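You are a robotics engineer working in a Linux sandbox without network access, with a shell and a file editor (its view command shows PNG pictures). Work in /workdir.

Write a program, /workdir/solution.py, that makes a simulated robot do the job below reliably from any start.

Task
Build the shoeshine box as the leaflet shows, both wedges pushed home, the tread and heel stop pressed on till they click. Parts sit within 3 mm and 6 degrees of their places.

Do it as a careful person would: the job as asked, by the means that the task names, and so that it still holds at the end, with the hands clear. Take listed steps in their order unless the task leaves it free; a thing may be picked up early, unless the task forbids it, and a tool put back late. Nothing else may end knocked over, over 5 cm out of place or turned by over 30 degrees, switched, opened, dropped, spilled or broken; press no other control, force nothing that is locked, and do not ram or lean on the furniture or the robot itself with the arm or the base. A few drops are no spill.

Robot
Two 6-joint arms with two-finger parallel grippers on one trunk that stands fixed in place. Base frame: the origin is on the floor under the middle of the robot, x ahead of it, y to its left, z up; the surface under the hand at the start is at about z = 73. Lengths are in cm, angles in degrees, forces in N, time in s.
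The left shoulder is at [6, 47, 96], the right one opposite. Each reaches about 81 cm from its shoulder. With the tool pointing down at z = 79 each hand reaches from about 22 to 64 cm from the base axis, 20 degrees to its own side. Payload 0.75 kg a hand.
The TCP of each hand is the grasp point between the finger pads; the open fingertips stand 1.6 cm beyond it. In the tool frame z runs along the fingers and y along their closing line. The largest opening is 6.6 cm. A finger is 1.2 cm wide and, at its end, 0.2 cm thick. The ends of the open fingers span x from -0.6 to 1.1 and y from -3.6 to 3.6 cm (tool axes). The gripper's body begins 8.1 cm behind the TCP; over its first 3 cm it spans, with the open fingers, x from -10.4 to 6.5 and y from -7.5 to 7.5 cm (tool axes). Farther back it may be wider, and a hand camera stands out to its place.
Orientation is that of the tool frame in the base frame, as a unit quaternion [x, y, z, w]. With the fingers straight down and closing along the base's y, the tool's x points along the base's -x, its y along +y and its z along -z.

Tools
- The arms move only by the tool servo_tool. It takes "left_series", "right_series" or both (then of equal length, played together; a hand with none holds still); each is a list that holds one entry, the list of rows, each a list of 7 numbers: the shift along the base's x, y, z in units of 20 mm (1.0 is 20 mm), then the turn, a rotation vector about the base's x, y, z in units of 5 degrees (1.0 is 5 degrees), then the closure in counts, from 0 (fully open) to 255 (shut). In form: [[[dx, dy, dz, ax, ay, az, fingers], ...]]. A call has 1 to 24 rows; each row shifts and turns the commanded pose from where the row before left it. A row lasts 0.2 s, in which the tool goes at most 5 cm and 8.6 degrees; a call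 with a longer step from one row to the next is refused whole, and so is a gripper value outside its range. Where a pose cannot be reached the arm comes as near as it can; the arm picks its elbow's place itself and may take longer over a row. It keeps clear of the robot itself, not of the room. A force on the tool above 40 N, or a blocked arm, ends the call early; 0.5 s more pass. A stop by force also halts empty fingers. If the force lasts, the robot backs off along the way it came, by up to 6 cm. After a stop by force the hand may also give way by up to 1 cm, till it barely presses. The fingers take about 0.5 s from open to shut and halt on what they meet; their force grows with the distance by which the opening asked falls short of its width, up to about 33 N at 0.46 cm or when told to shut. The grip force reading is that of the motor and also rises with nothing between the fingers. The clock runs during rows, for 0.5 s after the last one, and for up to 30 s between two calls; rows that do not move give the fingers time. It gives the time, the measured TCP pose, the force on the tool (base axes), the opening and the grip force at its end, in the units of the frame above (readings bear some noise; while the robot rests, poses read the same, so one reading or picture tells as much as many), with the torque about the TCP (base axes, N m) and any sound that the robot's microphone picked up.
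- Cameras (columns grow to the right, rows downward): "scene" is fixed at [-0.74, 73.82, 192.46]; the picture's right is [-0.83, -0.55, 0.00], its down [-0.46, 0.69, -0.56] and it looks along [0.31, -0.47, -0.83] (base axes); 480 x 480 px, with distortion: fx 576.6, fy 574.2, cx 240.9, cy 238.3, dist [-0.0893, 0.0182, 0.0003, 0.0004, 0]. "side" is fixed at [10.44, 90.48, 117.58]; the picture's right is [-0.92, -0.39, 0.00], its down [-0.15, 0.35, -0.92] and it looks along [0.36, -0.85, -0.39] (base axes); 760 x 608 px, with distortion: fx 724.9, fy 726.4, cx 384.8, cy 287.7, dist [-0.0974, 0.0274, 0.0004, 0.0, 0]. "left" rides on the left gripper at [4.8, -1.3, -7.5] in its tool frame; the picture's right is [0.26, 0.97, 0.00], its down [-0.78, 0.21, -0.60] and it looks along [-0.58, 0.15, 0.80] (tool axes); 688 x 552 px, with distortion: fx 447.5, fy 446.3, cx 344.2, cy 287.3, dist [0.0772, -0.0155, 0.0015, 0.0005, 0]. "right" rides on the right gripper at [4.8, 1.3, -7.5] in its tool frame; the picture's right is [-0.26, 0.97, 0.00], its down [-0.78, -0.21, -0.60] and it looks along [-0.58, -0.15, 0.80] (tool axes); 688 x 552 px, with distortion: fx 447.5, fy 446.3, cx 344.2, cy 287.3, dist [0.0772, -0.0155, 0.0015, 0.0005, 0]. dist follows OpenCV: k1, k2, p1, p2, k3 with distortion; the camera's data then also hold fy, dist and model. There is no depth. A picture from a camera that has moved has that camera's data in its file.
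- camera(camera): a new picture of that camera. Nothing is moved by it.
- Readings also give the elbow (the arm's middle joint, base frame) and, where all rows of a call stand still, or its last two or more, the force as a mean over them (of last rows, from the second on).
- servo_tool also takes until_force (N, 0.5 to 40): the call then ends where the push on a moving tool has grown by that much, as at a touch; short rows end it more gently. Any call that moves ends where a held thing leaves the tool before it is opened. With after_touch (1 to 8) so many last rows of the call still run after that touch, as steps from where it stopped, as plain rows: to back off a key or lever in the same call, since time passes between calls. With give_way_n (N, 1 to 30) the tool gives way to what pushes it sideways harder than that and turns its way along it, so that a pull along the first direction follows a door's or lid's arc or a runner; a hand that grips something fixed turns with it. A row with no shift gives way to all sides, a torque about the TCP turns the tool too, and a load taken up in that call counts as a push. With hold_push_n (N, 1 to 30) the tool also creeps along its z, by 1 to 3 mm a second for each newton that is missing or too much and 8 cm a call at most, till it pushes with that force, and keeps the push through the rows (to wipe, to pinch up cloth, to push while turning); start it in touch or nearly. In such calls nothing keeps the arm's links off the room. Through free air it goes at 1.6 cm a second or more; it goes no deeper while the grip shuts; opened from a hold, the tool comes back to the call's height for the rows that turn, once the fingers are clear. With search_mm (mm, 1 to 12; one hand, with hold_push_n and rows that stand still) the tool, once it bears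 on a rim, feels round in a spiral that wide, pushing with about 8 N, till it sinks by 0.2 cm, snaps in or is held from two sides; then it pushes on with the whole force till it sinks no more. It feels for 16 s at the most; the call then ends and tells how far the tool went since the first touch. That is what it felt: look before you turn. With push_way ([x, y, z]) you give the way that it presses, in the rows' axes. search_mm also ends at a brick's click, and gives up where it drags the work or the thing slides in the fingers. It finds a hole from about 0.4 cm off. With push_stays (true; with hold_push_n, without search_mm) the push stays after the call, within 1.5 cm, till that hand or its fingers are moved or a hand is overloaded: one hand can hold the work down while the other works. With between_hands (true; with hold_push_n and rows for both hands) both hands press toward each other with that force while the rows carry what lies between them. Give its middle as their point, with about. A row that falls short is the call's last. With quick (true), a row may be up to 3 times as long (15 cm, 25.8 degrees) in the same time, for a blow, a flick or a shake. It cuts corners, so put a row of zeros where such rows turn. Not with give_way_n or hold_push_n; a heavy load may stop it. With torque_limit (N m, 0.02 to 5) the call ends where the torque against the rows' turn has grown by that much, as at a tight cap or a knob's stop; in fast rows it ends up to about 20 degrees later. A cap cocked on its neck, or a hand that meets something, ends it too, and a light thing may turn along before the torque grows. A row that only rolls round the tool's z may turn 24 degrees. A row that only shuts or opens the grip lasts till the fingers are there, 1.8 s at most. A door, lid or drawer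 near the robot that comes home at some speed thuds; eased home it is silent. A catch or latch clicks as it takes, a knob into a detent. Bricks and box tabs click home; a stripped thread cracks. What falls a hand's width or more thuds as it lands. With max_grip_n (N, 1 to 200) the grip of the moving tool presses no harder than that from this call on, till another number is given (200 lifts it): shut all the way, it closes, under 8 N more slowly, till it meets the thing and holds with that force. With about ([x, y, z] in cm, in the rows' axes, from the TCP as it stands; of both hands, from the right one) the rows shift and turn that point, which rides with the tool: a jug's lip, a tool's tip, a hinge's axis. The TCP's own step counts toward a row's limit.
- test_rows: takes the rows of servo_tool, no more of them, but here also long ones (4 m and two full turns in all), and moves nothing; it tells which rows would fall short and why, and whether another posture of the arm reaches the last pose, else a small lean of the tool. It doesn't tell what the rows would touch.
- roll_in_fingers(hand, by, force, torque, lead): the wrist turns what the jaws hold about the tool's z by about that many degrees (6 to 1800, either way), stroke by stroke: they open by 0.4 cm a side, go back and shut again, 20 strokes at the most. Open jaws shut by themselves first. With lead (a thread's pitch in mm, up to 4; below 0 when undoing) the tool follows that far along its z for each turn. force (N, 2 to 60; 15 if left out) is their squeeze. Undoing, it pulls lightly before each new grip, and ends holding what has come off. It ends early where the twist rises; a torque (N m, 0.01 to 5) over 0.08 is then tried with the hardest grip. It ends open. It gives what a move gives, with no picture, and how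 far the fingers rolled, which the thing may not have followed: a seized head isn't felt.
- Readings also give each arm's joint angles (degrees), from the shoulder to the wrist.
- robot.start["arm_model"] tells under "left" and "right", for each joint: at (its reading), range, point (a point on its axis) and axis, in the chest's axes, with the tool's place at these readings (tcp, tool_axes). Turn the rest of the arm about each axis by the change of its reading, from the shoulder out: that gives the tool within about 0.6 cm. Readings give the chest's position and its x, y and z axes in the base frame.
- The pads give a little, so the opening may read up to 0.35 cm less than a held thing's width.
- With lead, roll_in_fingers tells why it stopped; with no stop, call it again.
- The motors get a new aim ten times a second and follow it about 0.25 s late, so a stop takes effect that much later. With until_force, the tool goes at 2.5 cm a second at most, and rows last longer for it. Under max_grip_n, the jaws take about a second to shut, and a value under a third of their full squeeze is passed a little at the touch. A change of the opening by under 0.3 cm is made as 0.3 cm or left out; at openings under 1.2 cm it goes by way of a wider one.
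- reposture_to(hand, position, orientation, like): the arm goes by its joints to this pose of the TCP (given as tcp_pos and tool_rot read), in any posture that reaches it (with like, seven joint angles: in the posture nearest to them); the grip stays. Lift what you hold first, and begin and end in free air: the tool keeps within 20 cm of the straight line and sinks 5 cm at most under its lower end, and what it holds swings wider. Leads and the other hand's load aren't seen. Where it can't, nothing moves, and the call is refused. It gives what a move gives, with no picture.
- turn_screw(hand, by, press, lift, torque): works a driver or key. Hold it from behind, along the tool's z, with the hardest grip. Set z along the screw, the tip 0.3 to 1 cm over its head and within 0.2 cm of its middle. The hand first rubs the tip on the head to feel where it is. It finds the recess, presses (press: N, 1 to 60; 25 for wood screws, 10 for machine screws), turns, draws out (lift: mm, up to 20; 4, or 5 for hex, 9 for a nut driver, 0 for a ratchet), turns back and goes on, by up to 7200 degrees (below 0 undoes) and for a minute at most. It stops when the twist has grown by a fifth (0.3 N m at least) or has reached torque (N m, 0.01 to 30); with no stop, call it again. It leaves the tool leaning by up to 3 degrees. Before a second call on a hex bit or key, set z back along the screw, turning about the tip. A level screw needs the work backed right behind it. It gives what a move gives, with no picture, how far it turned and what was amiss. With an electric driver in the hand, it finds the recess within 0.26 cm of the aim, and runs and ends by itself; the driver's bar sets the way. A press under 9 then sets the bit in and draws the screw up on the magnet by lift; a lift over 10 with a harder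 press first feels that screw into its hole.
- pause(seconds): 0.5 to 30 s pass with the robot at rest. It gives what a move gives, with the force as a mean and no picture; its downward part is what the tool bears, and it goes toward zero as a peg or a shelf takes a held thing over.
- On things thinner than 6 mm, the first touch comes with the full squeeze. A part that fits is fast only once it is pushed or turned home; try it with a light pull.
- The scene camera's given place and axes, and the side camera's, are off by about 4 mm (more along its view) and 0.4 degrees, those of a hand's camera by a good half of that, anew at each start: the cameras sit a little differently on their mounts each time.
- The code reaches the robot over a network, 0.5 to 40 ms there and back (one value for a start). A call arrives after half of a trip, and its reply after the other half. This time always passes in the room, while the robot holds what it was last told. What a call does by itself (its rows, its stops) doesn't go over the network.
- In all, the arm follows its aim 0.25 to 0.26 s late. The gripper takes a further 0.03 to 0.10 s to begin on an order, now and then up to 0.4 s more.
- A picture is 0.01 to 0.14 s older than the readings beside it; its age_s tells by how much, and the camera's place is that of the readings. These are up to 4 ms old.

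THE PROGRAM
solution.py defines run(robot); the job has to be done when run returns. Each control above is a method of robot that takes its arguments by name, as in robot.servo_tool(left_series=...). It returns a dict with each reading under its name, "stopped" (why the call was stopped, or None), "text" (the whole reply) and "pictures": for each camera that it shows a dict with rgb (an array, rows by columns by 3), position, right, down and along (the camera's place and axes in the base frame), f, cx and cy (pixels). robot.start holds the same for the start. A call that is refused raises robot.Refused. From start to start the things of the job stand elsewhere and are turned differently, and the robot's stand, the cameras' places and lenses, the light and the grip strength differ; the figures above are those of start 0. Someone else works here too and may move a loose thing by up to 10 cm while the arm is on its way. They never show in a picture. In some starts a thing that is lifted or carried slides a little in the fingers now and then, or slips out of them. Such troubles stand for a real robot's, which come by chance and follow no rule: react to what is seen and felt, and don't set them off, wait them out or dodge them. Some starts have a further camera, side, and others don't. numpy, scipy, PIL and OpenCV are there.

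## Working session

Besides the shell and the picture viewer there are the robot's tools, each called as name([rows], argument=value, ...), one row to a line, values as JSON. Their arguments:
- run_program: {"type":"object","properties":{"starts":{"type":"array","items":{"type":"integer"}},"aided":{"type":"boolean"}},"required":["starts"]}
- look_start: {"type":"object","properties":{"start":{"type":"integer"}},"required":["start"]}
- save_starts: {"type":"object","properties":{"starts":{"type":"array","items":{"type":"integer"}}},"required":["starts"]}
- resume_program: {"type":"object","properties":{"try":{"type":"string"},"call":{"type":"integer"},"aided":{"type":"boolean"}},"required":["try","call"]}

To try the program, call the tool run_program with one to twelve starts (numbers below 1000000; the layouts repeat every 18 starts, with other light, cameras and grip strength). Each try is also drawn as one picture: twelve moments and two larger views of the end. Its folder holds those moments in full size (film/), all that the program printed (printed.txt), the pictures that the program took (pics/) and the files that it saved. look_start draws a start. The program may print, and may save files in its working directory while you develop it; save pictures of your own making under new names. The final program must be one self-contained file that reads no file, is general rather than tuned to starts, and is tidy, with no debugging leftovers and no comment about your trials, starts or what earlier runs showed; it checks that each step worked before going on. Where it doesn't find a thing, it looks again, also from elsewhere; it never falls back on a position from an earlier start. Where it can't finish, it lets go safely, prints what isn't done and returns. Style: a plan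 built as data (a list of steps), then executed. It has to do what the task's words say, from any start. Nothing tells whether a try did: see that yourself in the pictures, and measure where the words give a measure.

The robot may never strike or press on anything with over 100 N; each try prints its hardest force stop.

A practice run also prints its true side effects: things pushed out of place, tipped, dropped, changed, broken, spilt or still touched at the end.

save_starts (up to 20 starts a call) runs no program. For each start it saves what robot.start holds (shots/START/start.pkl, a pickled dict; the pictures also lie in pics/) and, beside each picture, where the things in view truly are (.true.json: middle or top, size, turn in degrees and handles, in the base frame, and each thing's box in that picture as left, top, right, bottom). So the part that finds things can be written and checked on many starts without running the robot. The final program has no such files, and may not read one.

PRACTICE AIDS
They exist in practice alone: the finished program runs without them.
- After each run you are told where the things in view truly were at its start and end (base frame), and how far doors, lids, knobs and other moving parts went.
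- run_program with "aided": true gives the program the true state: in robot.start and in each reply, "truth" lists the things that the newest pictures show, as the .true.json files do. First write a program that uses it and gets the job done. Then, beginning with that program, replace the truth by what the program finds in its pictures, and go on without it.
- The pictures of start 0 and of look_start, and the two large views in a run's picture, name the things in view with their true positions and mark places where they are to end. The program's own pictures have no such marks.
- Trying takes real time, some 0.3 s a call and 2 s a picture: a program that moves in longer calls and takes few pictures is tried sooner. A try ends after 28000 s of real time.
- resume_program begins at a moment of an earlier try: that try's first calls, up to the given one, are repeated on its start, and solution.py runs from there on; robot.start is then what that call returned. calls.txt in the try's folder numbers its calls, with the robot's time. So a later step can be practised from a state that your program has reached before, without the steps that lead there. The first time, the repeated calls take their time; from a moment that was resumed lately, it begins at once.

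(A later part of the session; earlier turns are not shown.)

```bash
cd /workdir; bash dev/sum.sh 021 | cut -c1-250; for s in 27 28 29 30 31 33 34 35; do echo $s; grep -A14 "travels" runs/021_start$s/out.txt | grep -E "travels|MISFIT|lean 18" | cut -c1-200; done
```

```text
## 021_start27
1227 ==== checkpoint end clock 2614.5 cpu 221
rss 324 NOT DONE []
## 021_start28
586: put in the bridge: the left arm stopped: stopped in row 14 (left hand): the held thing left the tool; the commanded pose is now the measured one
1393 ==== checkpoint end clock 2973.7 cpu 250
rss 309 NOT DONE []
## 021_start29
1177 ==== checkpoint end clock 2638.2 cpu 225
rss 346 NOT DONE []
## 021_start30
344: put in the end board no. 2: the end board does not sit right
1438 ==== checkpoint end clock 2974.0 cpu 329
rss 352 NOT DONE []
## 021_start31
1300 ==== checkpoint end clock 2725.8 cpu 210
rss 328 NOT DONE []
## 021_start32
218: put in the end board no. 1: the left arm stopped: stopped in row 14 (left hand): the force on the tool passed its limit at 40 N (the readings are from after the stop); the commanded pose is now the measure
414: put in the end board no. 1: the box is not where it was
481: put in the end board no. 1: the left arm stopped: stopped in row 8 (left hand): the force on the tool passed its limit at 40 N (the readings are from after the stop); the commanded pose is now the measured
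756: put in the side board no. 2: the left arm stopped: left hand out of reach, approached as far as the arm can
827: put in the side board no. 2: the left arm stopped: left hand out of reach, approached as far as the arm can
893: put in the side board no. 2: the left arm stopped: left hand out of reach, approached as far as the arm can
961: put in the side board no. 2: the left arm stopped: left hand out of reach, approached as far as the arm can
 965 ==== checkpoint end clock 2235.3 cpu 300
rss 352 NOT DONE ['put in the side board no. 2', 'put in the divider no. 1', 'put in the divider no. 2', 'put 
## 021_start33
1211 ==== checkpoint end clock 2625.2 cpu 246
rss 317 NOT DONE []
## 021_start34
1230 ==== checkpoint end clock 2646.1 cpu 219
rss 335 NOT DONE []
## 021_start35
1278 ==== checkpoint end clock 2823.5 cpu 225
rss 349 NOT DONE []
27
 856  travels [np.float64(0.5706185318050068), np.float64(0.9230211483684948)]
 864   lean 18 [np.float64(0.31), np.float64(0.8)] [array([-0.05, -0.31, -0.03]), array([-0.03,  0.8 ,  0.01])] [[-4.8, 21.1, 2.2], [-5.4, -23.3, 0.9]] None
 865   lean 18 [np.float64(0.39), np.float64(0.85)] [array([-0.07, -0.4 , -0.04]), array([-0.03,  0.85, -0.  ])] [[-7.8, 22.5, 0.8], [-4.1, -22.9, 1.9]] None
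 866   lean 18 [np.float64(0.43), np.float64(0.89)] [array([-0.08, -0.44, -0.04]), array([-0.05,  0.89,  0.01])] [[-8.7, 24.7, 0.8], [-7.9, -25.3, -0.3]] None
 883  MISFIT wedge [-0.13  0.07  0.02] [ 0.79 -0.01  0.11]
 891  MISFIT wedge [ 0.01 -0.06  0.04] [-0.02 -0.44 -1.16]
28
 941  travels [np.float64(0.7587398949871337), np.float64(0.753394071882526)]
 949   lean 18 [np.float64(0.57), np.float64(0.6)] [array([-0.05, -0.58, -0.05]), array([0.04, 0.61, 0.01])] [[-12.5, 24.5, -1.8], [-0.1, -17.8, 2.3]] None
 950   lean 18 [np.float64(0.67), np.float64(0.63)] [array([-0.03, -0.67, -0.05]), array([ 0.03,  0.64, -0.  ])] [[-13.2, 26.1, -1.2], [-4.5, -21.9, 1.2]] None
 951   lean 18 [np.float64(0.73), np.float64(0.66)] [array([-0.03, -0.73, -0.05]), array([ 0.05,  0.67, -0.01])] [[-14.3, 26.2, -1.4], [-3.7, -22.1, 0.0]] None
 966  MISFIT wedge [-0.01  0.08  0.01] [ 0.49 -0.06 -0.97]
 974  MISFIT wedge [-0.05 -0.04  0.02] [-0.45 -0.25 -0.32]
29
 811  travels [np.float64(0.9509908288377468), np.float64(0.6955886292288271)]
 819   lean 18 [np.float64(0.87), np.float64(0.71)] [array([-0.1 , -0.87, -0.09]), array([0.01, 0.72, 0.01])] [[-8.1, 23.6, -0.3], [-12.0, -25.9, 1.1]] None
 820   lean 18 [np.float64(0.91), np.float64(0.77)] [array([-0.11, -0.91, -0.1 ]), array([0.03, 0.77, 0.  ])] [[-8.8, 24.6, -0.3], [-12.6, -27.3, 0.1]] None
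 821   lean 18 [np.float64(0.96), np.float64(0.84)] [array([-0.12, -0.96, -0.12]), array([-0.  ,  0.84, -0.02])] [[-8.5, 23.5, 0.5], [-14.4, -27.2, 1.0]] None
 835  MISFIT wedge [-0.12  0.03  0.05] [-0.27 -0.07 -2.05]
 844  MISFIT wedge [ 0.11 -0.06 -0.  ] [-0.39 -0.02 -0.18]
30
 955  travels [np.float64(0.642940562509476), np.float64(0.8963396874341583)]
 963   lean 18 [np.float64(0.49), np.float64(0.77)] [array([ 0.03, -0.49, -0.07]), array([ 0.02,  0.77, -0.03])] [[-10.0, 27.2, -2.4], [-6.1, -22.8, 3.4]] None
 964   lean 18 [np.float64(0.56), np.float64(0.81)] [array([ 0.01, -0.56, -0.06]), array([ 0.02,  0.81, -0.03])] [[-3.5, 21.0, 1.6], [-4.0, -21.4, 2.0]] None
 965   lean 18 [np.float64(0.6), np.float64(0.84)] [array([ 0.01, -0.6 , -0.08]), array([-0.01,  0.84, -0.03])] [[0.8, 18.7, 2.2], [-6.4, -21.9, 0.6]] None
 980  MISFIT wedge [-0.08  0.05  0.04] [ 0.85 -0.1  -0.79]
 989  MISFIT wedge [-0.03 -0.13  0.01] [-0.34 -0.21  0.18]
31
 896  travels [np.float64(0.6773507691559546), np.float64(0.7003026628758282)]
 904   lean 18 [np.float64(0.51), np.float64(0.56)] [array([ 0.02, -0.51, -0.03]), array([-0.03,  0.56, -0.06])] [[-11.3, 24.2, -0.2], [-7.2, -25.8, 0.0]] None
 905   lean 18 [np.float64(0.59), np.float64(0.6)] [array([ 0.02, -0.59, -0.03]), array([-0.02,  0.6 , -0.07])] [[-13.6, 26.7, 0.7], [-10.4, -27.2, 0.3]] None
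 906   lean 18 [np.float64(0.64), np.float64(0.66)] [array([ 0.02, -0.64, -0.04]), array([-0.03,  0.66, -0.07])] [[-13.5, 26.4, 0.2], [-9.5, -25.7, 0.0]] None
 918  MISFIT wedge [-0.04  0.02  0.05] [ 0.61 -0.16 -0.24]
 927  MISFIT wedge [-0.03 -0.05  0.04] [-1.22  0.39 -0.21]
33
 820  travels [np.float64(0.7313368838904838), np.float64(0.7907327615131503)]
 828   lean 18 [np.float64(0.6), np.float64(0.69)] [array([ 0.1 , -0.59, -0.02]), array([-0.12,  0.68, -0.03])] [[-7.2, 19.8, 1.7], [-4.8, -23.6, 0.2]] None
 829   lean 18 [np.float64(0.64), np.float64(0.76)] [array([ 0.09, -0.64, -0.02]), array([-0.17,  0.74, -0.04])] [[-7.3, 19.3, 2.3], [-9.1, -27.7, 0.0]] None
 830   lean 18 [np.float64(0.69), np.float64(0.81)] [array([ 0.06, -0.69, -0.03]), array([-0.16,  0.8 , -0.04])] [[-9.1, 23.4, 0.3], [-9.2, -28.2, 0.2]] None
 845  MISFIT wedge [-0.1   0.03  0.01] [-0.06  0.08  0.78]
 855  MISFIT wedge [0.01 0.   0.04] [-0.56 -0.25  1.24]
34
 812  travels [np.float64(0.7762168945161224), np.float64(0.6402949093848975)]
 820   lean 18 [np.float64(0.72), np.float64(0.44)] [array([-0.02, -0.72, -0.02]), array([-0.13,  0.44, -0.07])] [[-4.3, 22.1, 1.5], [-11.1, -26.4, 0.6]] None
 821   lean 18 [np.float64(0.77), np.float64(0.5)] [array([-0.03, -0.77, -0.03]), array([-0.1 ,  0.5 , -0.06])] [[-8.6, 25.7, 0.8], [-10.7, -26.3, 0.1]] None
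 822   lean 18 [np.float64(0.85), np.float64(0.53)] [array([-0.03, -0.85, -0.07]), array([-0.09,  0.53, -0.07])] [[-11.7, 28.2, 0.0], [-12.2, -26.6, -0.4]] None
 836  MISFIT wedge [-0.07 -0.02 -0.  ] [ 0.52 -0.23  1.  ]
 845  MISFIT wedge [-0.04 -0.03  0.01] [-0.39 -0.33  0.4 ]
35
 868  travels [np.float64(0.73727302556127), np.float64(0.5638162175451333)]
 876   lean 18 [np.float64(0.64), np.float64(0.54)] [array([-0.04, -0.64, -0.04]), array([-0.08,  0.54, -0.09])] [[-5.0, 21.0, 1.5], [-6.3, -23.0, -1.5]] None
 877   lean 18 [np.float64(0.69), np.float64(0.59)] [array([-0.03, -0.7 , -0.05]), array([-0.07,  0.58, -0.11])] [[-8.6, 23.3, 0.3], [-10.9, -26.8, -0.3]] None
 878   lean 18 [np.float64(0.7), np.float64(0.63)] [array([-0.07, -0.71, -0.04]), array([-0.07,  0.63, -0.09])] [[-9.1, 23.7, -1.2], [-5.0, -23.5, -0.6]] None
 891  MISFIT wedge [-0.15  0.06  0.07] [ 0.62 -0.05 -0.02]
 900  MISFIT wedge [ 0.06 -0.    0.02] [ 0.13 -0.11 -0.59]
```

View /workdir/runs/021_start28/film.png

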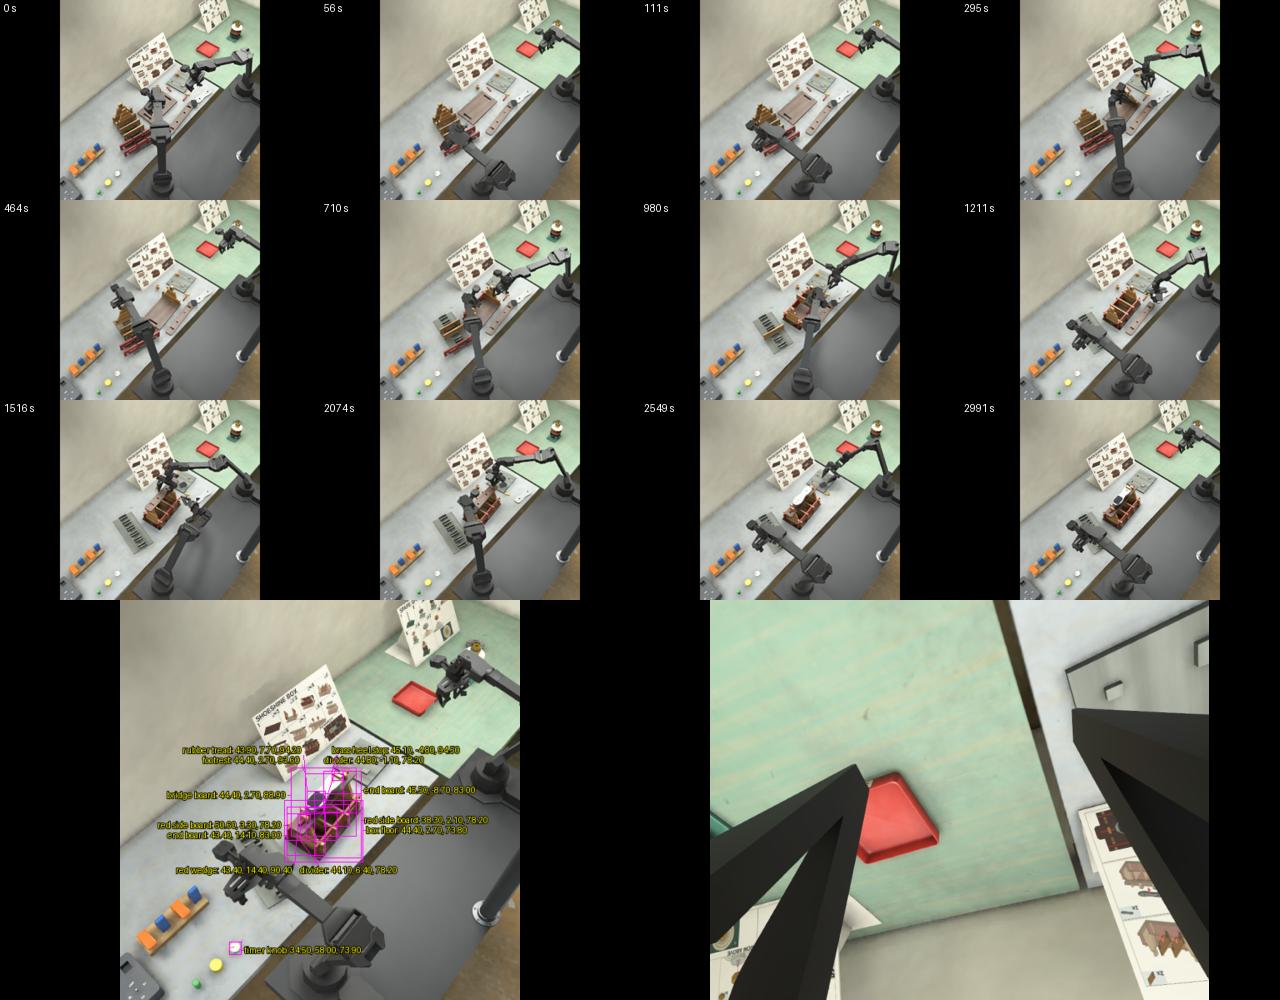

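```bash
cd /workdir; cat > /tmp/t1.py <<'EOF'
exec(open('/workdir/dev/lab.py').read())
import json
for t in json.load(open('/workdir/shots/9/pics/000_scene.true.json')):
    print(t) if ('wedge' in str(t) or not isinstance(t,dict)) else None
for s in (27,28,29,30,31,33,34,35):
    run=f'021_start{s}'; L=readlog(f'/workdir/runs/{run}/log.pkl'); T={}
    for n,kw,r in L[-150:]:
        for t in r.get('truth',[]): T[(t['name'],round(t['centre'][1]/3),round(t['centre'][0]/6))]=t
    shop=ck(run,9999); F=[t for t in T.values() if t['name']=='box floor'][-1]; P=at(*F['centre'][:2],73,F['yaw']%180)
    print(s,[(t['name'][:9],carry(inverse(P),t['centre']).round(2).tolist()) for t in T.values() if t['name'] in('red wedge','end board','bridge board','rubber tread','brass heel stop','footrest')])
    fl=shop.built(FLOOR)[0]; print('   model',[(t.kind.name[:5],carry(inverse(fl.pose),t.middle).round(2).tolist()) for t in shop.built(WEDGE,END,BRIDGE)])
EOF
python /tmp/t1.py
```

```text
time_s
things
27 [('end board', [11.52, 0.1, 10.0]), ('end board', [-11.42, -0.1, 10.0]), ('bridge bo', [-0.0, 0.0, 15.9]), ('red wedge', [11.62, -0.01, 17.4]), ('red wedge', [-11.42, -0.1, 17.4]), ('footrest', [0.1, -0.01, 20.6]), ('brass hee', [-28.04, -11.45, 6.4]), ('rubber tr', [-27.47, -2.47, 6.8]), ('rubber tr', [5.11, 0.03, 21.2]), ('brass hee', [-16.0, -3.47, 20.7]), ('brass hee', [-9.53, 1.5, 31.0]), ('brass hee', [-7.51, -0.01, 21.5]), ('red wedge', [-11.52, -0.1, 17.4])]
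   model [('end b', [11.49, 0.05, 9.95]), ('end b', [-11.53, 0.11, 9.95]), ('bridg', [-0.02, 0.17, 15.9]), ('wedge', [11.4, 0.05, 17.39]), ('wedge', [-11.32, 0.12, 17.42])]
28 [('end board', [11.44, 0.0, 10.0]), ('end board', [-11.45, -0.1, 10.0]), ('bridge bo', [0.0, 0.0, 15.9]), ('red wedge', [11.74, -0.02, 17.4]), ('red wedge', [-11.66, -0.18, 17.4]), ('footrest', [0.0, 0.0, 20.6]), ('brass hee', [-24.94, 6.4, 5.6]), ('rubber tr', [5.02, 0.06, 21.2]), ('brass hee', [-24.98, 9.31, 8.5]), ('brass hee', [-23.58, 10.4, 5.5]), ('brass hee', [-30.91, 14.95, 5.3]), ('brass hee', [-15.95, 4.71, 20.8]), ('brass hee', [-7.42, 0.15, 22.8]), ('brass hee', [-7.53, -0.04, 21.5])]
   model [('end b', [11.49, 0.04, 9.97]), ('end b', [-11.58, 0.07, 9.8]), ('bridg', [-0.09, 0.11, 15.82]), ('wedge', [-11.46, 0.08, 17.25]), ('wedge', [11.26, 0.0, 17.4])]
29 [('end board', [-11.37, 0.11, 10.0]), ('end board', [11.57, -0.09, 9.9]), ('bridge bo', [0.1, 0.01, 15.9]), ('red wedge', [11.77, -0.07, 17.4]), ('red wedge', [-11.46, 0.0, 17.4]), ('footrest', [0.2, 0.02, 20.6]), ('brass hee', [-23.98, 15.78, 5.0]), ('rubber tr', [-18.8, 6.67, 5.3]), ('rubber tr', [-10.62, 3.51, 26.4]), ('rubber tr', [5.05, -0.17, 22.7]), ('rubber tr', [5.22, 0.05, 21.2]), ('brass hee', [-11.84, 6.5, 24.2]), ('brass hee', [-7.34, 0.03, 21.5])]
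   model [('end b', [-11.52, 0.08, 10.0]), ('end b', [11.56, 0.09, 9.96]), ('bridg', [-0.02, 0.03, 15.91]), ('wedge', [11.5, 0.03, 17.43]), ('wedge', [-11.21, 0.02, 17.42])]
30 [('end board', [-11.41, 0.0, 10.0]), ('end board', [11.51, -0.1, 10.0]), ('bridge bo', [-0.0, 0.0, 15.9]), ('red wedge', [11.71, -0.09, 17.4]), ('red wedge', [-11.61, -0.01, 17.4]), ('footrest', [0.1, -0.1, 20.6]), ('brass hee', [-23.15, -1.91, 5.0]), ('rubber tr', [5.11, -0.12, 21.2]), ('brass hee', [-26.62, 8.78, 5.1]), ('brass hee', [-10.66, 4.53, 25.0]), ('brass hee', [-7.5, -0.06, 21.5]), ('red wedge', [11.61, -0.09, 17.4])]
   model [('end b', [-11.55, 0.17, 9.94]), ('end b', [11.53, 0.17, 9.98]), ('bridg', [-0.0, 0.23, 15.92]), ('wedge', [11.4, 0.17, 17.44]), ('wedge', [-11.37, 0.11, 17.37])]
31 [('end board', [-11.55, -0.09, 10.0]), ('end board', [11.44, -0.1, 10.0]), ('bridge bo', [-0.02, -0.2, 15.9]), ('red wedge', [11.53, -0.11, 17.4]), ('red wedge', [-11.66, -0.18, 17.4]), ('footrest', [-0.02, -0.2, 20.6]), ('brass hee', [-24.1, 7.93, 5.4]), ('rubber tr', [5.01, -0.14, 21.2]), ('brass hee', [-28.66, 13.15, 6.4]), ('brass hee', [-32.29, 10.75, 4.9]), ('brass hee', [-9.61, 1.44, 31.1]), ('brass hee', [-7.55, -0.24, 21.5])]
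   model [('end b', [-11.59, 0.03, 9.92]), ('end b', [11.49, -0.0, 9.93]), ('bridg', [-0.04, 0.03, 15.92]), ('wedge', [11.32, 0.02, 17.4]), ('wedge', [-11.42, 0.03, 17.39])]
33 [('end board', [11.43, -0.09, 10.0]), ('end board', [-11.46, -0.11, 10.0]), ('bridge bo', [-0.02, -0.1, 15.9]), ('red wedge', [11.62, -0.12, 17.4]), ('red wedge', [-11.67, -0.18, 17.4]), ('footrest', [-0.02, -0.1, 20.6]), ('brass hee', [-36.6, 0.33, 6.3]), ('rubber tr', [4.93, -0.17, 21.2]), ('footrest', [-0.13, -0.18, 20.6]), ('bridge bo', [-0.11, -0.08, 15.9]), ('brass hee', [-9.2, 1.36, 29.1]), ('brass hee', [-7.71, -0.1, 21.5])]
   model [('end b', [11.56, 0.12, 10.05]), ('end b', [-11.48, -0.01, 10.03]), ('bridg', [0.06, 0.02, 15.98]), ('wedge', [11.43, 0.14, 17.48]), ('wedge', [-11.27, 0.01, 17.49])]
34 [('end board', [11.5, 0.1, 10.0]), ('end board', [-11.5, -0.0, 10.0]), ('bridge bo', [0.0, 0.0, 15.9]), ('red wedge', [11.7, 0.2, 17.4]), ('red wedge', [-11.5, -0.0, 17.4]), ('footrest', [0.1, 0.0, 20.6]), ('brass hee', [-30.85, 8.46, 4.8]), ('rubber tr', [-34.48, -1.7, 3.4]), ('rubber tr', [-34.58, -1.6, 6.8]), ('rubber tr', [-20.89, -0.66, 22.9]), ('rubber tr', [-1.02, 1.28, 34.3]), ('rubber tr', [5.1, -0.01, 21.2]), ('brass hee', [-13.38, 4.27, 23.9]), ('brass hee', [-7.8, -0.24, 24.3]), ('brass hee', [-7.5, -0.03, 21.5])]
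   model [('end b', [11.63, -0.02, 9.95]), ('end b', [-11.43, 0.07, 9.97]), ('bridg', [0.09, 0.06, 15.9]), ('wedge', [11.5, 0.02, 17.37]), ('wedge', [-11.24, 0.04, 17.4])]
35 [('end board', [11.53, -0.11, 10.0]), ('end board', [-11.44, 0.1, 10.0]), ('bridge bo', [-0.01, -0.1, 15.9]), ('red wedge', [11.63, -0.21, 17.4]), ('red wedge', [-11.53, 0.11, 17.4]), ('footrest', [0.09, -0.11, 20.6]), ('brass hee', [-18.53, 10.76, 1.6]), ('rubber tr', [5.11, -0.15, 21.2]), ('brass hee', [-18.54, 10.66, 5.0]), ('brass hee', [-11.83, 5.85, 23.1]), ('brass hee', [-7.44, -0.15, 21.5])]
   model [('end b', [11.47, -0.02, 9.97]), ('end b', [-11.56, 0.04, 9.97]), ('bridg', [-0.02, -0.03, 15.92]), ('wedge', [11.41, -0.05, 17.47]), ('wedge', [-11.28, 0.06, 17.42])]
```

```bash
cd /workdir; cat > /tmp/t1.py <<'EOF'
exec(open('/workdir/dev/lab.py').read())
import json
d=json.load(open('/workdir/shots/9/pics/000_scene.true.json'))
for t in d['things']:
    if 'wedge' in t['name'] or 'end' in t['name']: print(t)
# loose wedge: model vs truth along its length, from close looks
for s in (27,28,29,30,31,33,34,35):
    run=f'021_start{s}'; L=readlog(f'/workdir/runs/{run}/log.pkl')
    ns=sorted(int(os.path.basename(f)[2:-4]) for f in glob.glob(f'/workdir/runs/{run}/ck*.pkl'))
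    n=ns[1]; shop=ck(run,n); T=[t for _,_,r in L[:n] for t in r.get('truth',[])]
    F=[t for t in T if t['name']=='box floor'][0]; off=np.array(F['centre'])-shop.scene.of(FLOOR)[0].middle
    out=[]
    for w in shop.scene.of(WEDGE):
        t=min([t for t in T if t['name']=='red wedge'],key=lambda t:np.linalg.norm(t['centre']-w.middle)); out.append((np.array(t['centre'])-off-w.middle)@w.pose[:3,:3])
    print(s,off,out)
run='021_start28'; shop=ck(run,9999); cal=shop.rig.calibration; V=views(run,cal,955,974); ims=[]
shop=ck(run,975)
for k,v in V.items():
    for w in shop.built(WEDGE):
        d=unit(v.eye-w.middle)@w.pose[:3,:3]
        if v.shows(w.skin,shop.scene.but(w)).mean()>.4 and abs(d[1])>.6 and np.linalg.norm(v.eye-w.middle)<32:
            shop.measure([v],[Group(shop.box,lying(.1,.3))],6)
            im=rectify(v,w.pose,(-4,4),(-1,3),.5*np.sign(d[1]),80)
            for p in WEDGE.prisms[0].loops[0]: cv2.circle(im,(int((p[0]+4)*80),int((3-p[1])*80)),3,(0,255,0),-1)
            ims.append(label(im,k))
sheet(ims[:6],2)
EOF
python /tmp/t1.py | grep -v fit
```

```text
{'name': 'end board', 'centre': [52.1, 41.0, 83.2], 'size': [16.0, 1.2, 18.9], 'yaw': -86.0, 'tilt': 0, 'foot_top_z': [73.8, 92.7], 'box': [214, 115, 234, 174]}
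{'name': 'end board', 'centre': [57.4, 41.4, 83.2], 'size': [16.0, 1.2, 18.9], 'yaw': -86.0, 'tilt': 0, 'foot_top_z': [73.8, 92.7], 'box': [228, 111, 249, 170]}
{'name': 'red wedge', 'centre': [34.6, -26.1, 73.8], 'size': [5.6, 1.0, 1.6], 'yaw': -106.0, 'tilt': 0, 'foot_top_z': [73.0, 74.6], 'box': [233, 342, 238, 364]}
{'name': 'red wedge', 'centre': [34.8, -35.0, 73.8], 'size': [5.6, 1.0, 1.6], 'yaw': 60.0, 'tilt': 0, 'foot_top_z': [73.0, 74.6], 'box': [244, 374, 252, 400]}
27 [-0.01 -0.1  -0.05] [array([0.03, 0.15, 0.01]), array([ 0.06, -0.15,  0.03])]
28 [ 0.21 -0.04 -0.05] [array([-0.01, -0.01,  0.02]), array([-0.02,  0.06,  0.03])]
29 [-0.25 -0.5  -0.05] [array([ 0.1 , -0.19,  0.08]), array([0.3 , 0.3 , 0.07])]
30 [ 0.05  0.58 -0.05] [array([ 0.04, -0.17,  0.01]), array([0.09, 0.41, 0.11])]
31 [-0.03  0.09 -0.01] [array([ 0.31, -0.17,  0.06]), array([0.1 , 0.38, 0.  ])]
33 [-0.23 -0.47 -0.05] [array([0.24, 0.07, 0.09]), array([ 0.27, -0.4 ,  0.08])]
34 [ 0.15 -0.07 -0.06] [array([-0.18,  0.02,  0.09]), array([-0.08, -0.13,  0.04])]
35 [-0.46  2.91 -0.06] [array([ 0.46, -3.17,  0.02]), array([2.87, 1.43, 0.06])]
```

View /tmp/a.png

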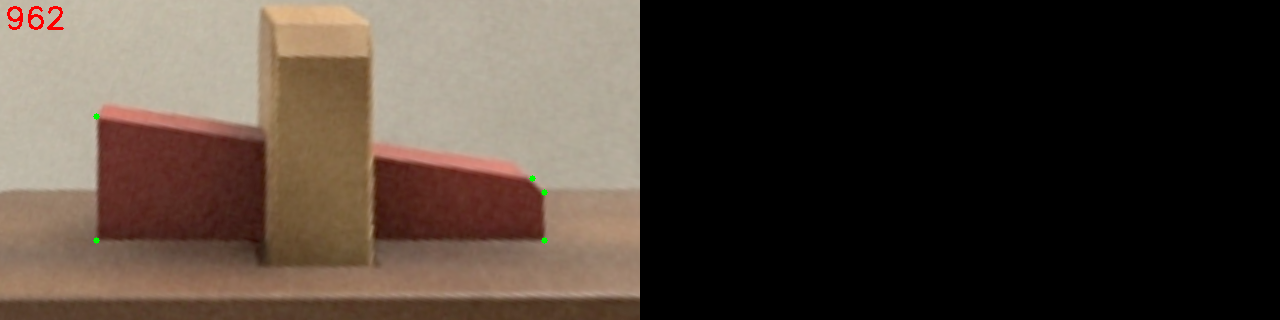

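```bash
cd /workdir; cat > /tmp/t1.py <<'EOF'
exec(open('/workdir/dev/lab.py').read())
for s,a in ((27,850),(28,935),(29,805),(30,950),(31,890),(33,815),(34,805),(35,862)):
    run=f'021_start{s}'; L=readlog(f'/workdir/runs/{run}/log.pkl'); out=[]; last=None; clock=0
    for i,(n,kw,r) in enumerate(L):
        clock=r.get('clock',clock)
        if i<a: continue
        W=[t for t in r.get('truth',[]) if t['name']=='red wedge']
        if len(W)==2:
            d=round(float(np.linalg.norm(np.subtract(W[0]['centre'],W[1]['centre']))),2)
            if d!=last: out.append((i,int(clock),d)); last=d
    print(s,out)
EOF
python /tmp/t1.py | grep -v fit; grep checkpoint runs/021_start28/out.txt | tail -9
```

```text
27 [(850, 1838, 24.04), (854, 1844, 23.94), (858, 1849, 23.64), (860, 1852, 23.44), (861, 1853, 23.34), (862, 1854, 23.04), (863, 1855, 22.94), (864, 1856, 22.74), (866, 1858, 22.54), (869, 1863, 22.74), (998, 2150, 22.84), (1056, 2260, 22.94), (1057, 2261, 22.84), (1058, 2263, 22.94), (1121, 2403, 23.04), (1179, 2516, 23.14)]
28 [(935, 2053, 24.0), (941, 2062, 23.89), (942, 2064, 23.69), (943, 2065, 23.41), (944, 2066, 23.4), (945, 2067, 23.3), (946, 2069, 23.2), (947, 2070, 23.01), (948, 2071, 22.91), (949, 2072, 22.81), (950, 2073, 22.61), (951, 2074, 22.6), (952, 2076, 22.5), (953, 2077, 22.6), (954, 2079, 22.7), (1027, 2238, 22.8), (1081, 2344, 22.91), (1142, 2469, 23.01), (1143, 2470, 23.1), (1152, 2484, 23.2), (1157, 2493, 23.3), (1219, 2616, 23.2), (1221, 2620, 23.3), (1368, 2930, 23.4), (1370, 2932, 23.3), (1371, 2933, 23.4), (1372, 2934, 23.3), (1374, 2937, 23.4)]
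29 [(805, 1867, 24.46), (811, 1878, 24.45), (812, 1880, 23.95), (813, 1881, 23.85), (814, 1882, 23.65), (815, 1883, 23.46), (816, 1884, 23.26), (817, 1885, 23.05), (818, 1887, 22.94), (819, 1888, 22.74), (820, 1889, 22.64), (822, 1891, 22.54), (823, 1893, 22.64), (889, 2039, 22.74), (946, 2162, 22.84), (947, 2163, 22.94), (1065, 2402, 23.04), (1127, 2527, 23.14), (1128, 2528, 23.15), (1130, 2531, 23.23), (1152, 2586, 23.14), (1153, 2587, 23.23)]
30 [(950, 2020, 24.22), (955, 2028, 24.02), (956, 2029, 23.82), (957, 2030, 23.62), (958, 2032, 23.42), (960, 2034, 23.22), (961, 2035, 23.02), (963, 2037, 22.82), (964, 2038, 22.72), (965, 2039, 22.62), (968, 2044, 22.72), (1038, 2198, 22.62), (1039, 2200, 22.72), (1040, 2201, 22.82), (1104, 2323, 22.92), (1188, 2477, 23.02), (1280, 2675, 23.12), (1281, 2676, 23.02), (1287, 2687, 23.12), (1376, 2862, 23.22), (1413, 2928, 23.32), (1416, 2931, 23.22), (1418, 2933, 23.32)]
31 [(890, 1913, 24.0), (893, 1917, 23.99), (896, 1920, 23.89), (897, 1922, 23.69), (900, 1925, 23.3), (901, 1926, 23.1), (903, 1929, 22.89), (904, 1930, 22.79), (905, 1931, 22.69), (906, 1932, 22.59), (909, 1937, 22.69), (977, 2071, 22.79), (1042, 2198, 22.89), (1160, 2445, 22.99), (1161, 2446, 23.0), (1245, 2609, 23.1), (1273, 2668, 23.2), (1275, 2670, 23.1), (1277, 2673, 23.2)]
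33 [(815, 1836, 24.1), (820, 1843, 24.0), (822, 1845, 23.71), (824, 1848, 23.39), (825, 1849, 23.2), (826, 1850, 23.08), (827, 1851, 22.98), (828, 1852, 22.79), (829, 1854, 22.69), (830, 1855, 22.59), (832, 1857, 22.69), (901, 2027, 22.79), (902, 2029, 22.69), (903, 2030, 22.79), (905, 2033, 22.88), (1011, 2246, 22.98), (1079, 2387, 23.08), (1085, 2400, 22.98), (1086, 2401, 23.08), (1101, 2421, 23.1), (1103, 2424, 23.2), (1146, 2505, 23.18), (1160, 2522, 23.2), (1161, 2524, 23.18), (1190, 2578, 23.3)]
34 [(805, 1751, 24.0), (806, 1756, 23.9), (813, 1765, 23.7), (814, 1767, 23.6), (816, 1769, 23.4), (817, 1770, 23.2), (818, 1771, 23.1), (819, 1772, 23.0), (820, 1773, 22.8), (821, 1775, 22.7), (822, 1776, 22.6), (825, 1780, 22.7), (898, 1939, 22.8), (1049, 2256, 22.9), (1050, 2258, 23.0), (1175, 2541, 23.1), (1184, 2554, 23.2)]
35 [(862, 1966, 23.88), (865, 1970, 23.87), (868, 1974, 23.97), (869, 1976, 23.78), (870, 1977, 23.77), (871, 1978, 23.57), (872, 1980, 23.47), (873, 1981, 23.27), (874, 1982, 23.06), (875, 1983, 22.86), (877, 1985, 22.66), (879, 1988, 22.56), (880, 1989, 22.66), (945, 2142, 22.76), (1003, 2260, 22.86), (1088, 2419, 22.96), (1168, 2602, 23.06), (1173, 2610, 23.16), (1227, 2728, 23.06), (1230, 2733, 23.16), (1255, 2784, 23.26), (1256, 2785, 23.16), (1258, 2788, 23.26), (1259, 2789, 23.16)]
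 815 ==== checkpoint put in the wedge no. 2 clock 1792.6 cpu 162
 921 ==== checkpoint push the wedges home clock 2020.4 cpu 176
 974 ==== checkpoint put in the pillar no. 1 clock 2122.2 cpu 179
1035 ==== checkpoint put in the pillar no. 2 clock 2246.7 cpu 191
1093 ==== checkpoint put in the footrest clock 2366.6 cpu 203
1166 ==== checkpoint put in the tread clock 2503.4 cpu 213
1231 ==== checkpoint put in the heel stop clock 2636.7 cpu 223
1352 ==== checkpoint press on the tread and the heel stop clock 2888.6 cpu 247
1393 ==== checkpoint end clock 2973.7 cpu 250
```

```bash
cd /workdir; ls runs | tr '\n' ' '; ls *.png dev/*.png /tmp/*.png 2>/dev/null | tr '\n' ' '; ls runs/002_start*/pics | head -50 | tr '\n' ' '
```

```text
002_start0 003_start0 003_start17 004_start17 005_start17 006_start0 006_start17 007_start0 007_start1 007_start2 007_start3 007_start4 007_start5 007_start6 007_start7 007_start8 008_start10 008_start11 008_start12 008_start13 008_start14 008_start15 008_start16 008_start17 008_start9 009_start3 010_start0 010_start17 011_start17 012_start17 013_start7 013_start9 014_start9 015_start9 016_start17 016_start7 017_start17 018_start17 019_start17 020_start18 020_start19 020_start20 020_start21 020_start22 020_start23 020_start24 020_start25 020_start26 021_start27 021_start28 021_start29 021_start30 021_start31 021_start32 021_start33 021_start34 021_start35 /tmp/a.png /tmp/b.png /tmp/c.png /tmp/dry0.png /tmp/dry10.png /tmp/dry12.png /tmp/dry13.png /tmp/dry14.png /tmp/dry17.png /tmp/dry4.png /tmp/dry5.png /tmp/dry6.png /tmp/dry7.png /tmp/dry8.png /tmp/map0.png /tmp/map1.png /tmp/map10.png /tmp/map11.png /tmp/map12.png /tmp/map13.png /tmp/map14.png /tmp/map15.png /tmp/map16.png /tmp/map17.png /tmp/map2.png /tmp/map3.png /tmp/map4.png /tmp/map5.png /tmp/map6.png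 /tmp/map7.png /tmp/map8.png /tmp/map9.png 000_left.json 000_left.png 000_right.json 000_right.png 000_scene.json 000_scene.png 000_side.json 000_side.png 021_right.json 021_right.png 023_right.json 023_right.png 026_right.json 026_right.png 028_right.json 028_right.png 030_right.json 030_right.png 032_right.json 032_right.png 
```

```bash
cd /workdir; python - <<'EOF'
exec(open('/workdir/dev/lab.py').read())
fs=sorted(glob.glob('/workdir/runs/002_start0/pics/0[1-9]*_right.png')); print(len(fs))
sheet([label(cv2.imread(f)[::-1,::-1],f[-13:-10]) for f in fs[:6]],3,.6)
EOF
```

```text
6
```

View /tmp/a.png

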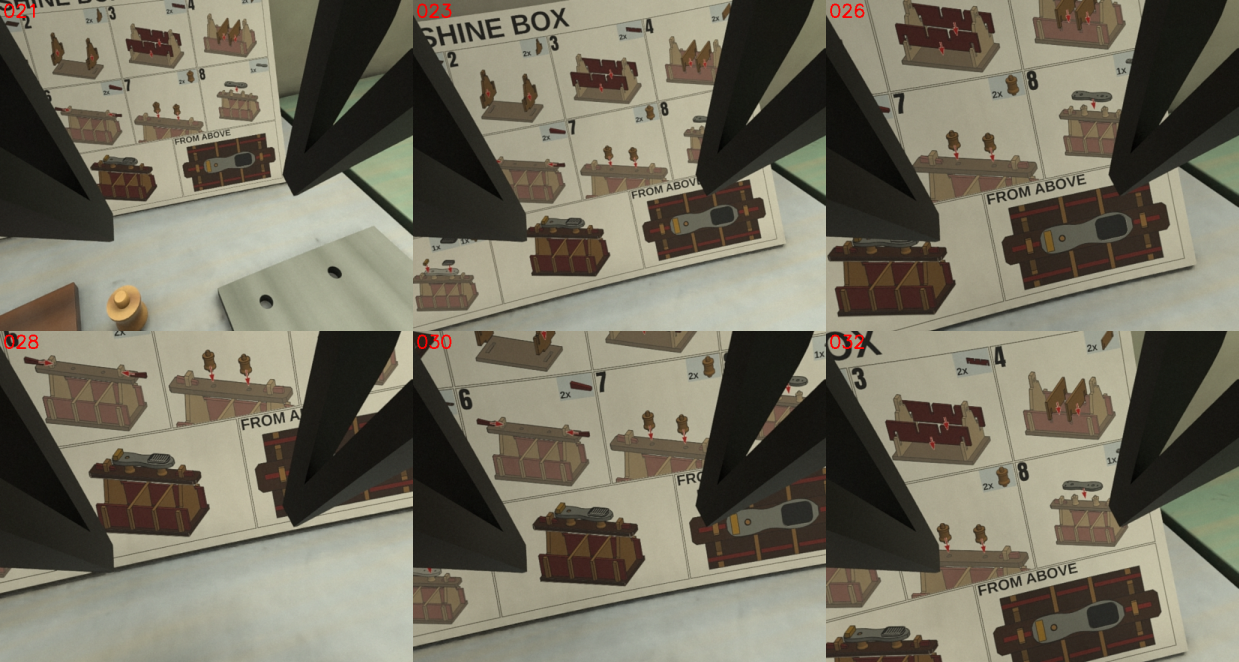

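```bash
cd /workdir; python - <<'EOF'
import cv2, numpy as np
im=cv2.imread('/workdir/runs/002_start0/pics/026_right.png')[::-1,::-1]
c=im[290:500,270:600]; c=cv2.resize(c,None,fx=4,fy=4,interpolation=cv2.INTER_LANCZOS4); c=(255*(c/255)**.55).astype(np.uint8)
cv2.imwrite('/tmp/a.png',c)
EOF
```

```text
(no output)
```

View /tmp/a.png

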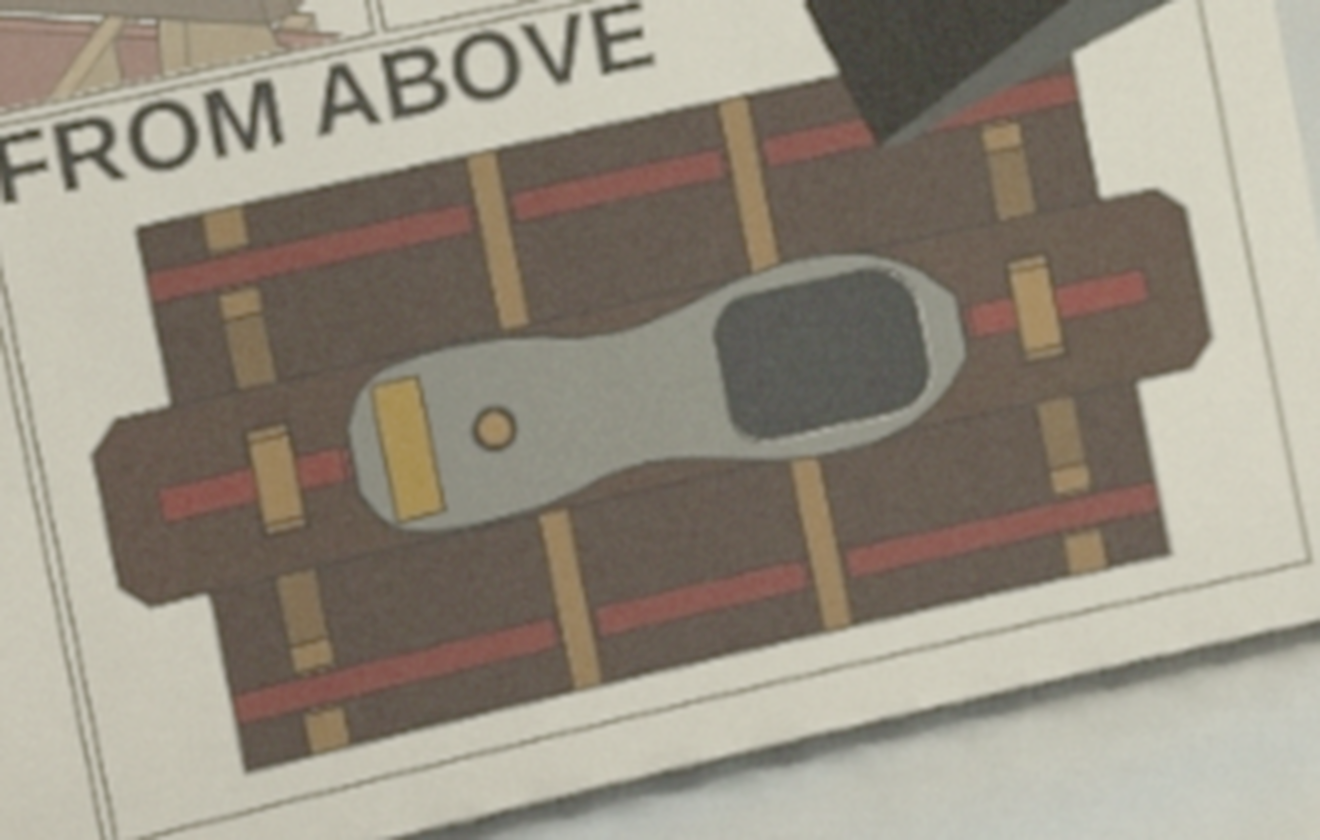

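```bash
cd /workdir; cat > /tmp/t1.py <<'EOF'
exec(open('/workdir/dev/lab.py').read())
import json
im=cv2.imread('/workdir/runs/002_start0/pics/026_right.png'); J=json.load(open('/workdir/runs/002_start0/pics/026_right.json'))
K=np.array([[J['f'],0,J['cx']],[0,J['fy'],J['cy']],[0,0,1]]); D=np.array(J['dist'])
def raw(p): p=np.array(p,float); return np.c_[687-((p[:,0]+.5)/4-.5+270),551-((p[:,1]+.5)/4-.5+290)]
und=lambda p:cv2.undistortPoints(raw(p)[:,None],K,D)[:,0]
H=cv2.findHomography(np.array([(-14,8),(-14,-8),(14,-8),(14,6.65),(-16.5,1.95),(-16.5,-1.95),(16.5,1.95),(16.5,-1.95)]),und([(136,228),(246,773),(1171,553),(1073,72),(93,455),(120,585),(1186,207),(1212,337)]))[0]
x=np.arange(-17.5,17.5,1/40); y=np.arange(3.5,-3.5,-1/40); G=np.stack(np.broadcast_arrays(x[None],y[:,None],1),-1)@H.T
u=cv2.projectPoints((G/G[...,2:]).reshape(-1,3),np.zeros(3),np.zeros(3),K,D)[0].reshape(len(y),len(x),2).astype(np.float32)
R=cv2.remap(im,u,None,cv2.INTER_CUBIC); cv2.imwrite('/tmp/a.png',(255*(R/255)**.55).astype(np.uint8))
p=R[130:150].mean(0).astype(float); g=np.linalg.norm(np.gradient(cv2.GaussianBlur(p,(1,0),0,sigmaY=1.5),axis=0),axis=1)
print([round(float(x[k]),2) for k in range(1,len(x)-1) if g[k]>g[k-1] and g[k]>=g[k+1] and g[k]>1.2])
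for s,a,b in ((27,853,871),(29,808,826),(31,893,911),(34,809,827)):
    L=readlog(f'/workdir/runs/021_start{s}/log.pkl'); print(s); d=0
    for i in range(a,b):
        r=L[i][2]; W=[t for t in r.get('truth',[]) if t['name']=='red wedge']
        if len(W)==2: d=round(float(np.linalg.norm(np.subtract(W[0]['centre'],W[1]['centre']))),2)
        if 'left_tcp_pos' not in r: continue
        o=[]
        for h in SIDES:
            t=np.cross(Z,unit((np.array(r[h+'_tcp_pos'])-Linkage(h).shoulder)*(1,1,0))); o.append(round(float(np.dot(r[h+'_wrist_force'],t)/t[1]),1))
        print(f' {d}:{o}',end='')
    print()
EOF
python /tmp/t1.py; grep -B12 "MISFIT wedge" runs/021_start27/out.txt | grep -E "pushed|pecked|MISFIT" | cut -c1-150 | head -20
```

```text
[-16.58, -16.3, -14.85, -12.25, -12.05, -10.98, -10.78, -9.6, -9.38, -9.15, -8.43, -8.23, -7.0, -6.8, -5.68, -5.43, -4.6, -4.35, 1.87, 7.77, 8.05, 8.25, 9.15, 9.4, 9.6, 10.75, 10.97, 12.02, 12.25, 14.8, 16.25, 16.52, 16.82]
27
 24.04:[0.2, -1.3] 23.94:[0.3, -0.8] 23.94:[-0.1, -0.3] 23.94:[0.6, -2.1] 23.94:[-0.5, 0.2] 23.64:[1.2, -1.6] 23.64:[4.1, -3.3] 23.44:[6.0, -5.0] 23.34:[9.2, -7.6] 23.04:[10.6, -12.0] 22.94:[12.4, -14.5] 22.74:[17.1, -17.8] 22.74:[15.9, -18.7] 22.54:[17.3, -17.3] 22.54:[1.5, -0.4] 22.54:[0.6, -1.2] 22.74:[-0.7, -1.5] 22.74:[-1.0, -0.9]
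29
 24.46:[-0.3, -0.4] 24.46:[0.3, -0.5] 24.46:[-0.6, -0.2] 24.45:[0.8, -0.2] 23.95:[1.3, -0.7] 23.85:[0.6, -0.8] 23.65:[0.2, -2.2] 23.46:[5.1, -4.8] 23.26:[8.4, -7.8] 23.05:[10.6, -10.9] 22.94:[12.4, -13.5] 22.74:[16.5, -14.7] 22.64:[16.9, -15.6] 22.64:[16.0, -13.8] 22.54:[-1.9, -2.4] 22.64:[-2.6, -1.0] 22.64:[-1.6, -2.7] 22.64:[-2.1, -0.9]
31
 23.99:[-0.2, -0.6] 23.99:[-0.3, 0.0] 23.99:[-0.4, -0.2] 23.89:[0.1, 0.7] 23.69:[-0.1, 0.1] 23.69:[0.3, -2.1] 23.69:[3.4, -5.6] 23.3:[4.1, -4.9] 23.1:[7.5, -10.8] 23.1:[11.2, -11.9] 22.89:[13.4, -14.4] 22.79:[15.9, -19.6] 22.69:[16.6, -18.2] 22.59:[16.4, -17.5] 22.59:[1.1, -0.2] 22.59:[-0.1, 1.1] 22.69:[-0.7, 1.1] 22.69:[-0.1, -1.9]
34
 23.9:[0.7, -0.9] 23.9:[0.1, -0.4] 23.9:[0.5, -0.5] 23.9:[0.4, -0.5] 23.7:[1.4, -0.4] 23.6:[0.3, 0.5] 23.6:[2.4, -2.1] 23.4:[6.7, -5.5] 23.2:[8.5, -7.0] 23.1:[12.7, -10.9] 23.0:[15.7, -15.6] 22.8:[18.1, -16.3] 22.7:[17.7, -16.6] 22.6:[17.3, -15.5] 22.6:[1.9, -1.5] 22.6:[0.6, -0.5] 22.7:[-0.1, -0.4] 22.7:[0.1, -1.1]
 727   pecked 3.31 [-0.    0.34 -0.09] [-1.2, 2.1, -1.8]
 734   pecked 3.12 [-0.   -0.01  0.04] [4.4, -1.9, -0.3]
 735   pushed 2.21 [-0.    0.02  0.12] [3.6, -3.2, -0.4]
 736   pushed 1.32 [ 0.   -0.04  0.09] [0.7, -0.1, -1.2]
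 737   pushed 0.64 [0.   0.   0.08] [-1.9, 2.2, -2.6]
 746  MISFIT wedge [-0.57  0.06  0.02] [0.61 0.1  0.25]
 807   pecked 3.31 [-0.   -0.12  0.19] [1.0, 0.8, -0.6]
 820   pecked 3.13 [-0.    0.09  0.08] [1.1, -0.3, 0.3]
 821   pushed 2.3 [ 0.    0.05 -0.01] [5.8, 4.1, 0.9]
 822   pushed 1.38 [-0.    0.05  0.05] [7.1, 6.4, 1.7]
 823   pushed 0.7 [-0.   -0.01  0.08] [2.4, 1.4, 0.6]
 834  MISFIT wedge [-0.82 -0.05  0.03] [-0.04 -0.06 -1.15]
 883  MISFIT wedge [-0.13  0.07  0.02] [ 0.79 -0.01  0.11]
 891  MISFIT wedge [ 0.01 -0.06  0.04] [-0.02 -0.44 -1.16]
```

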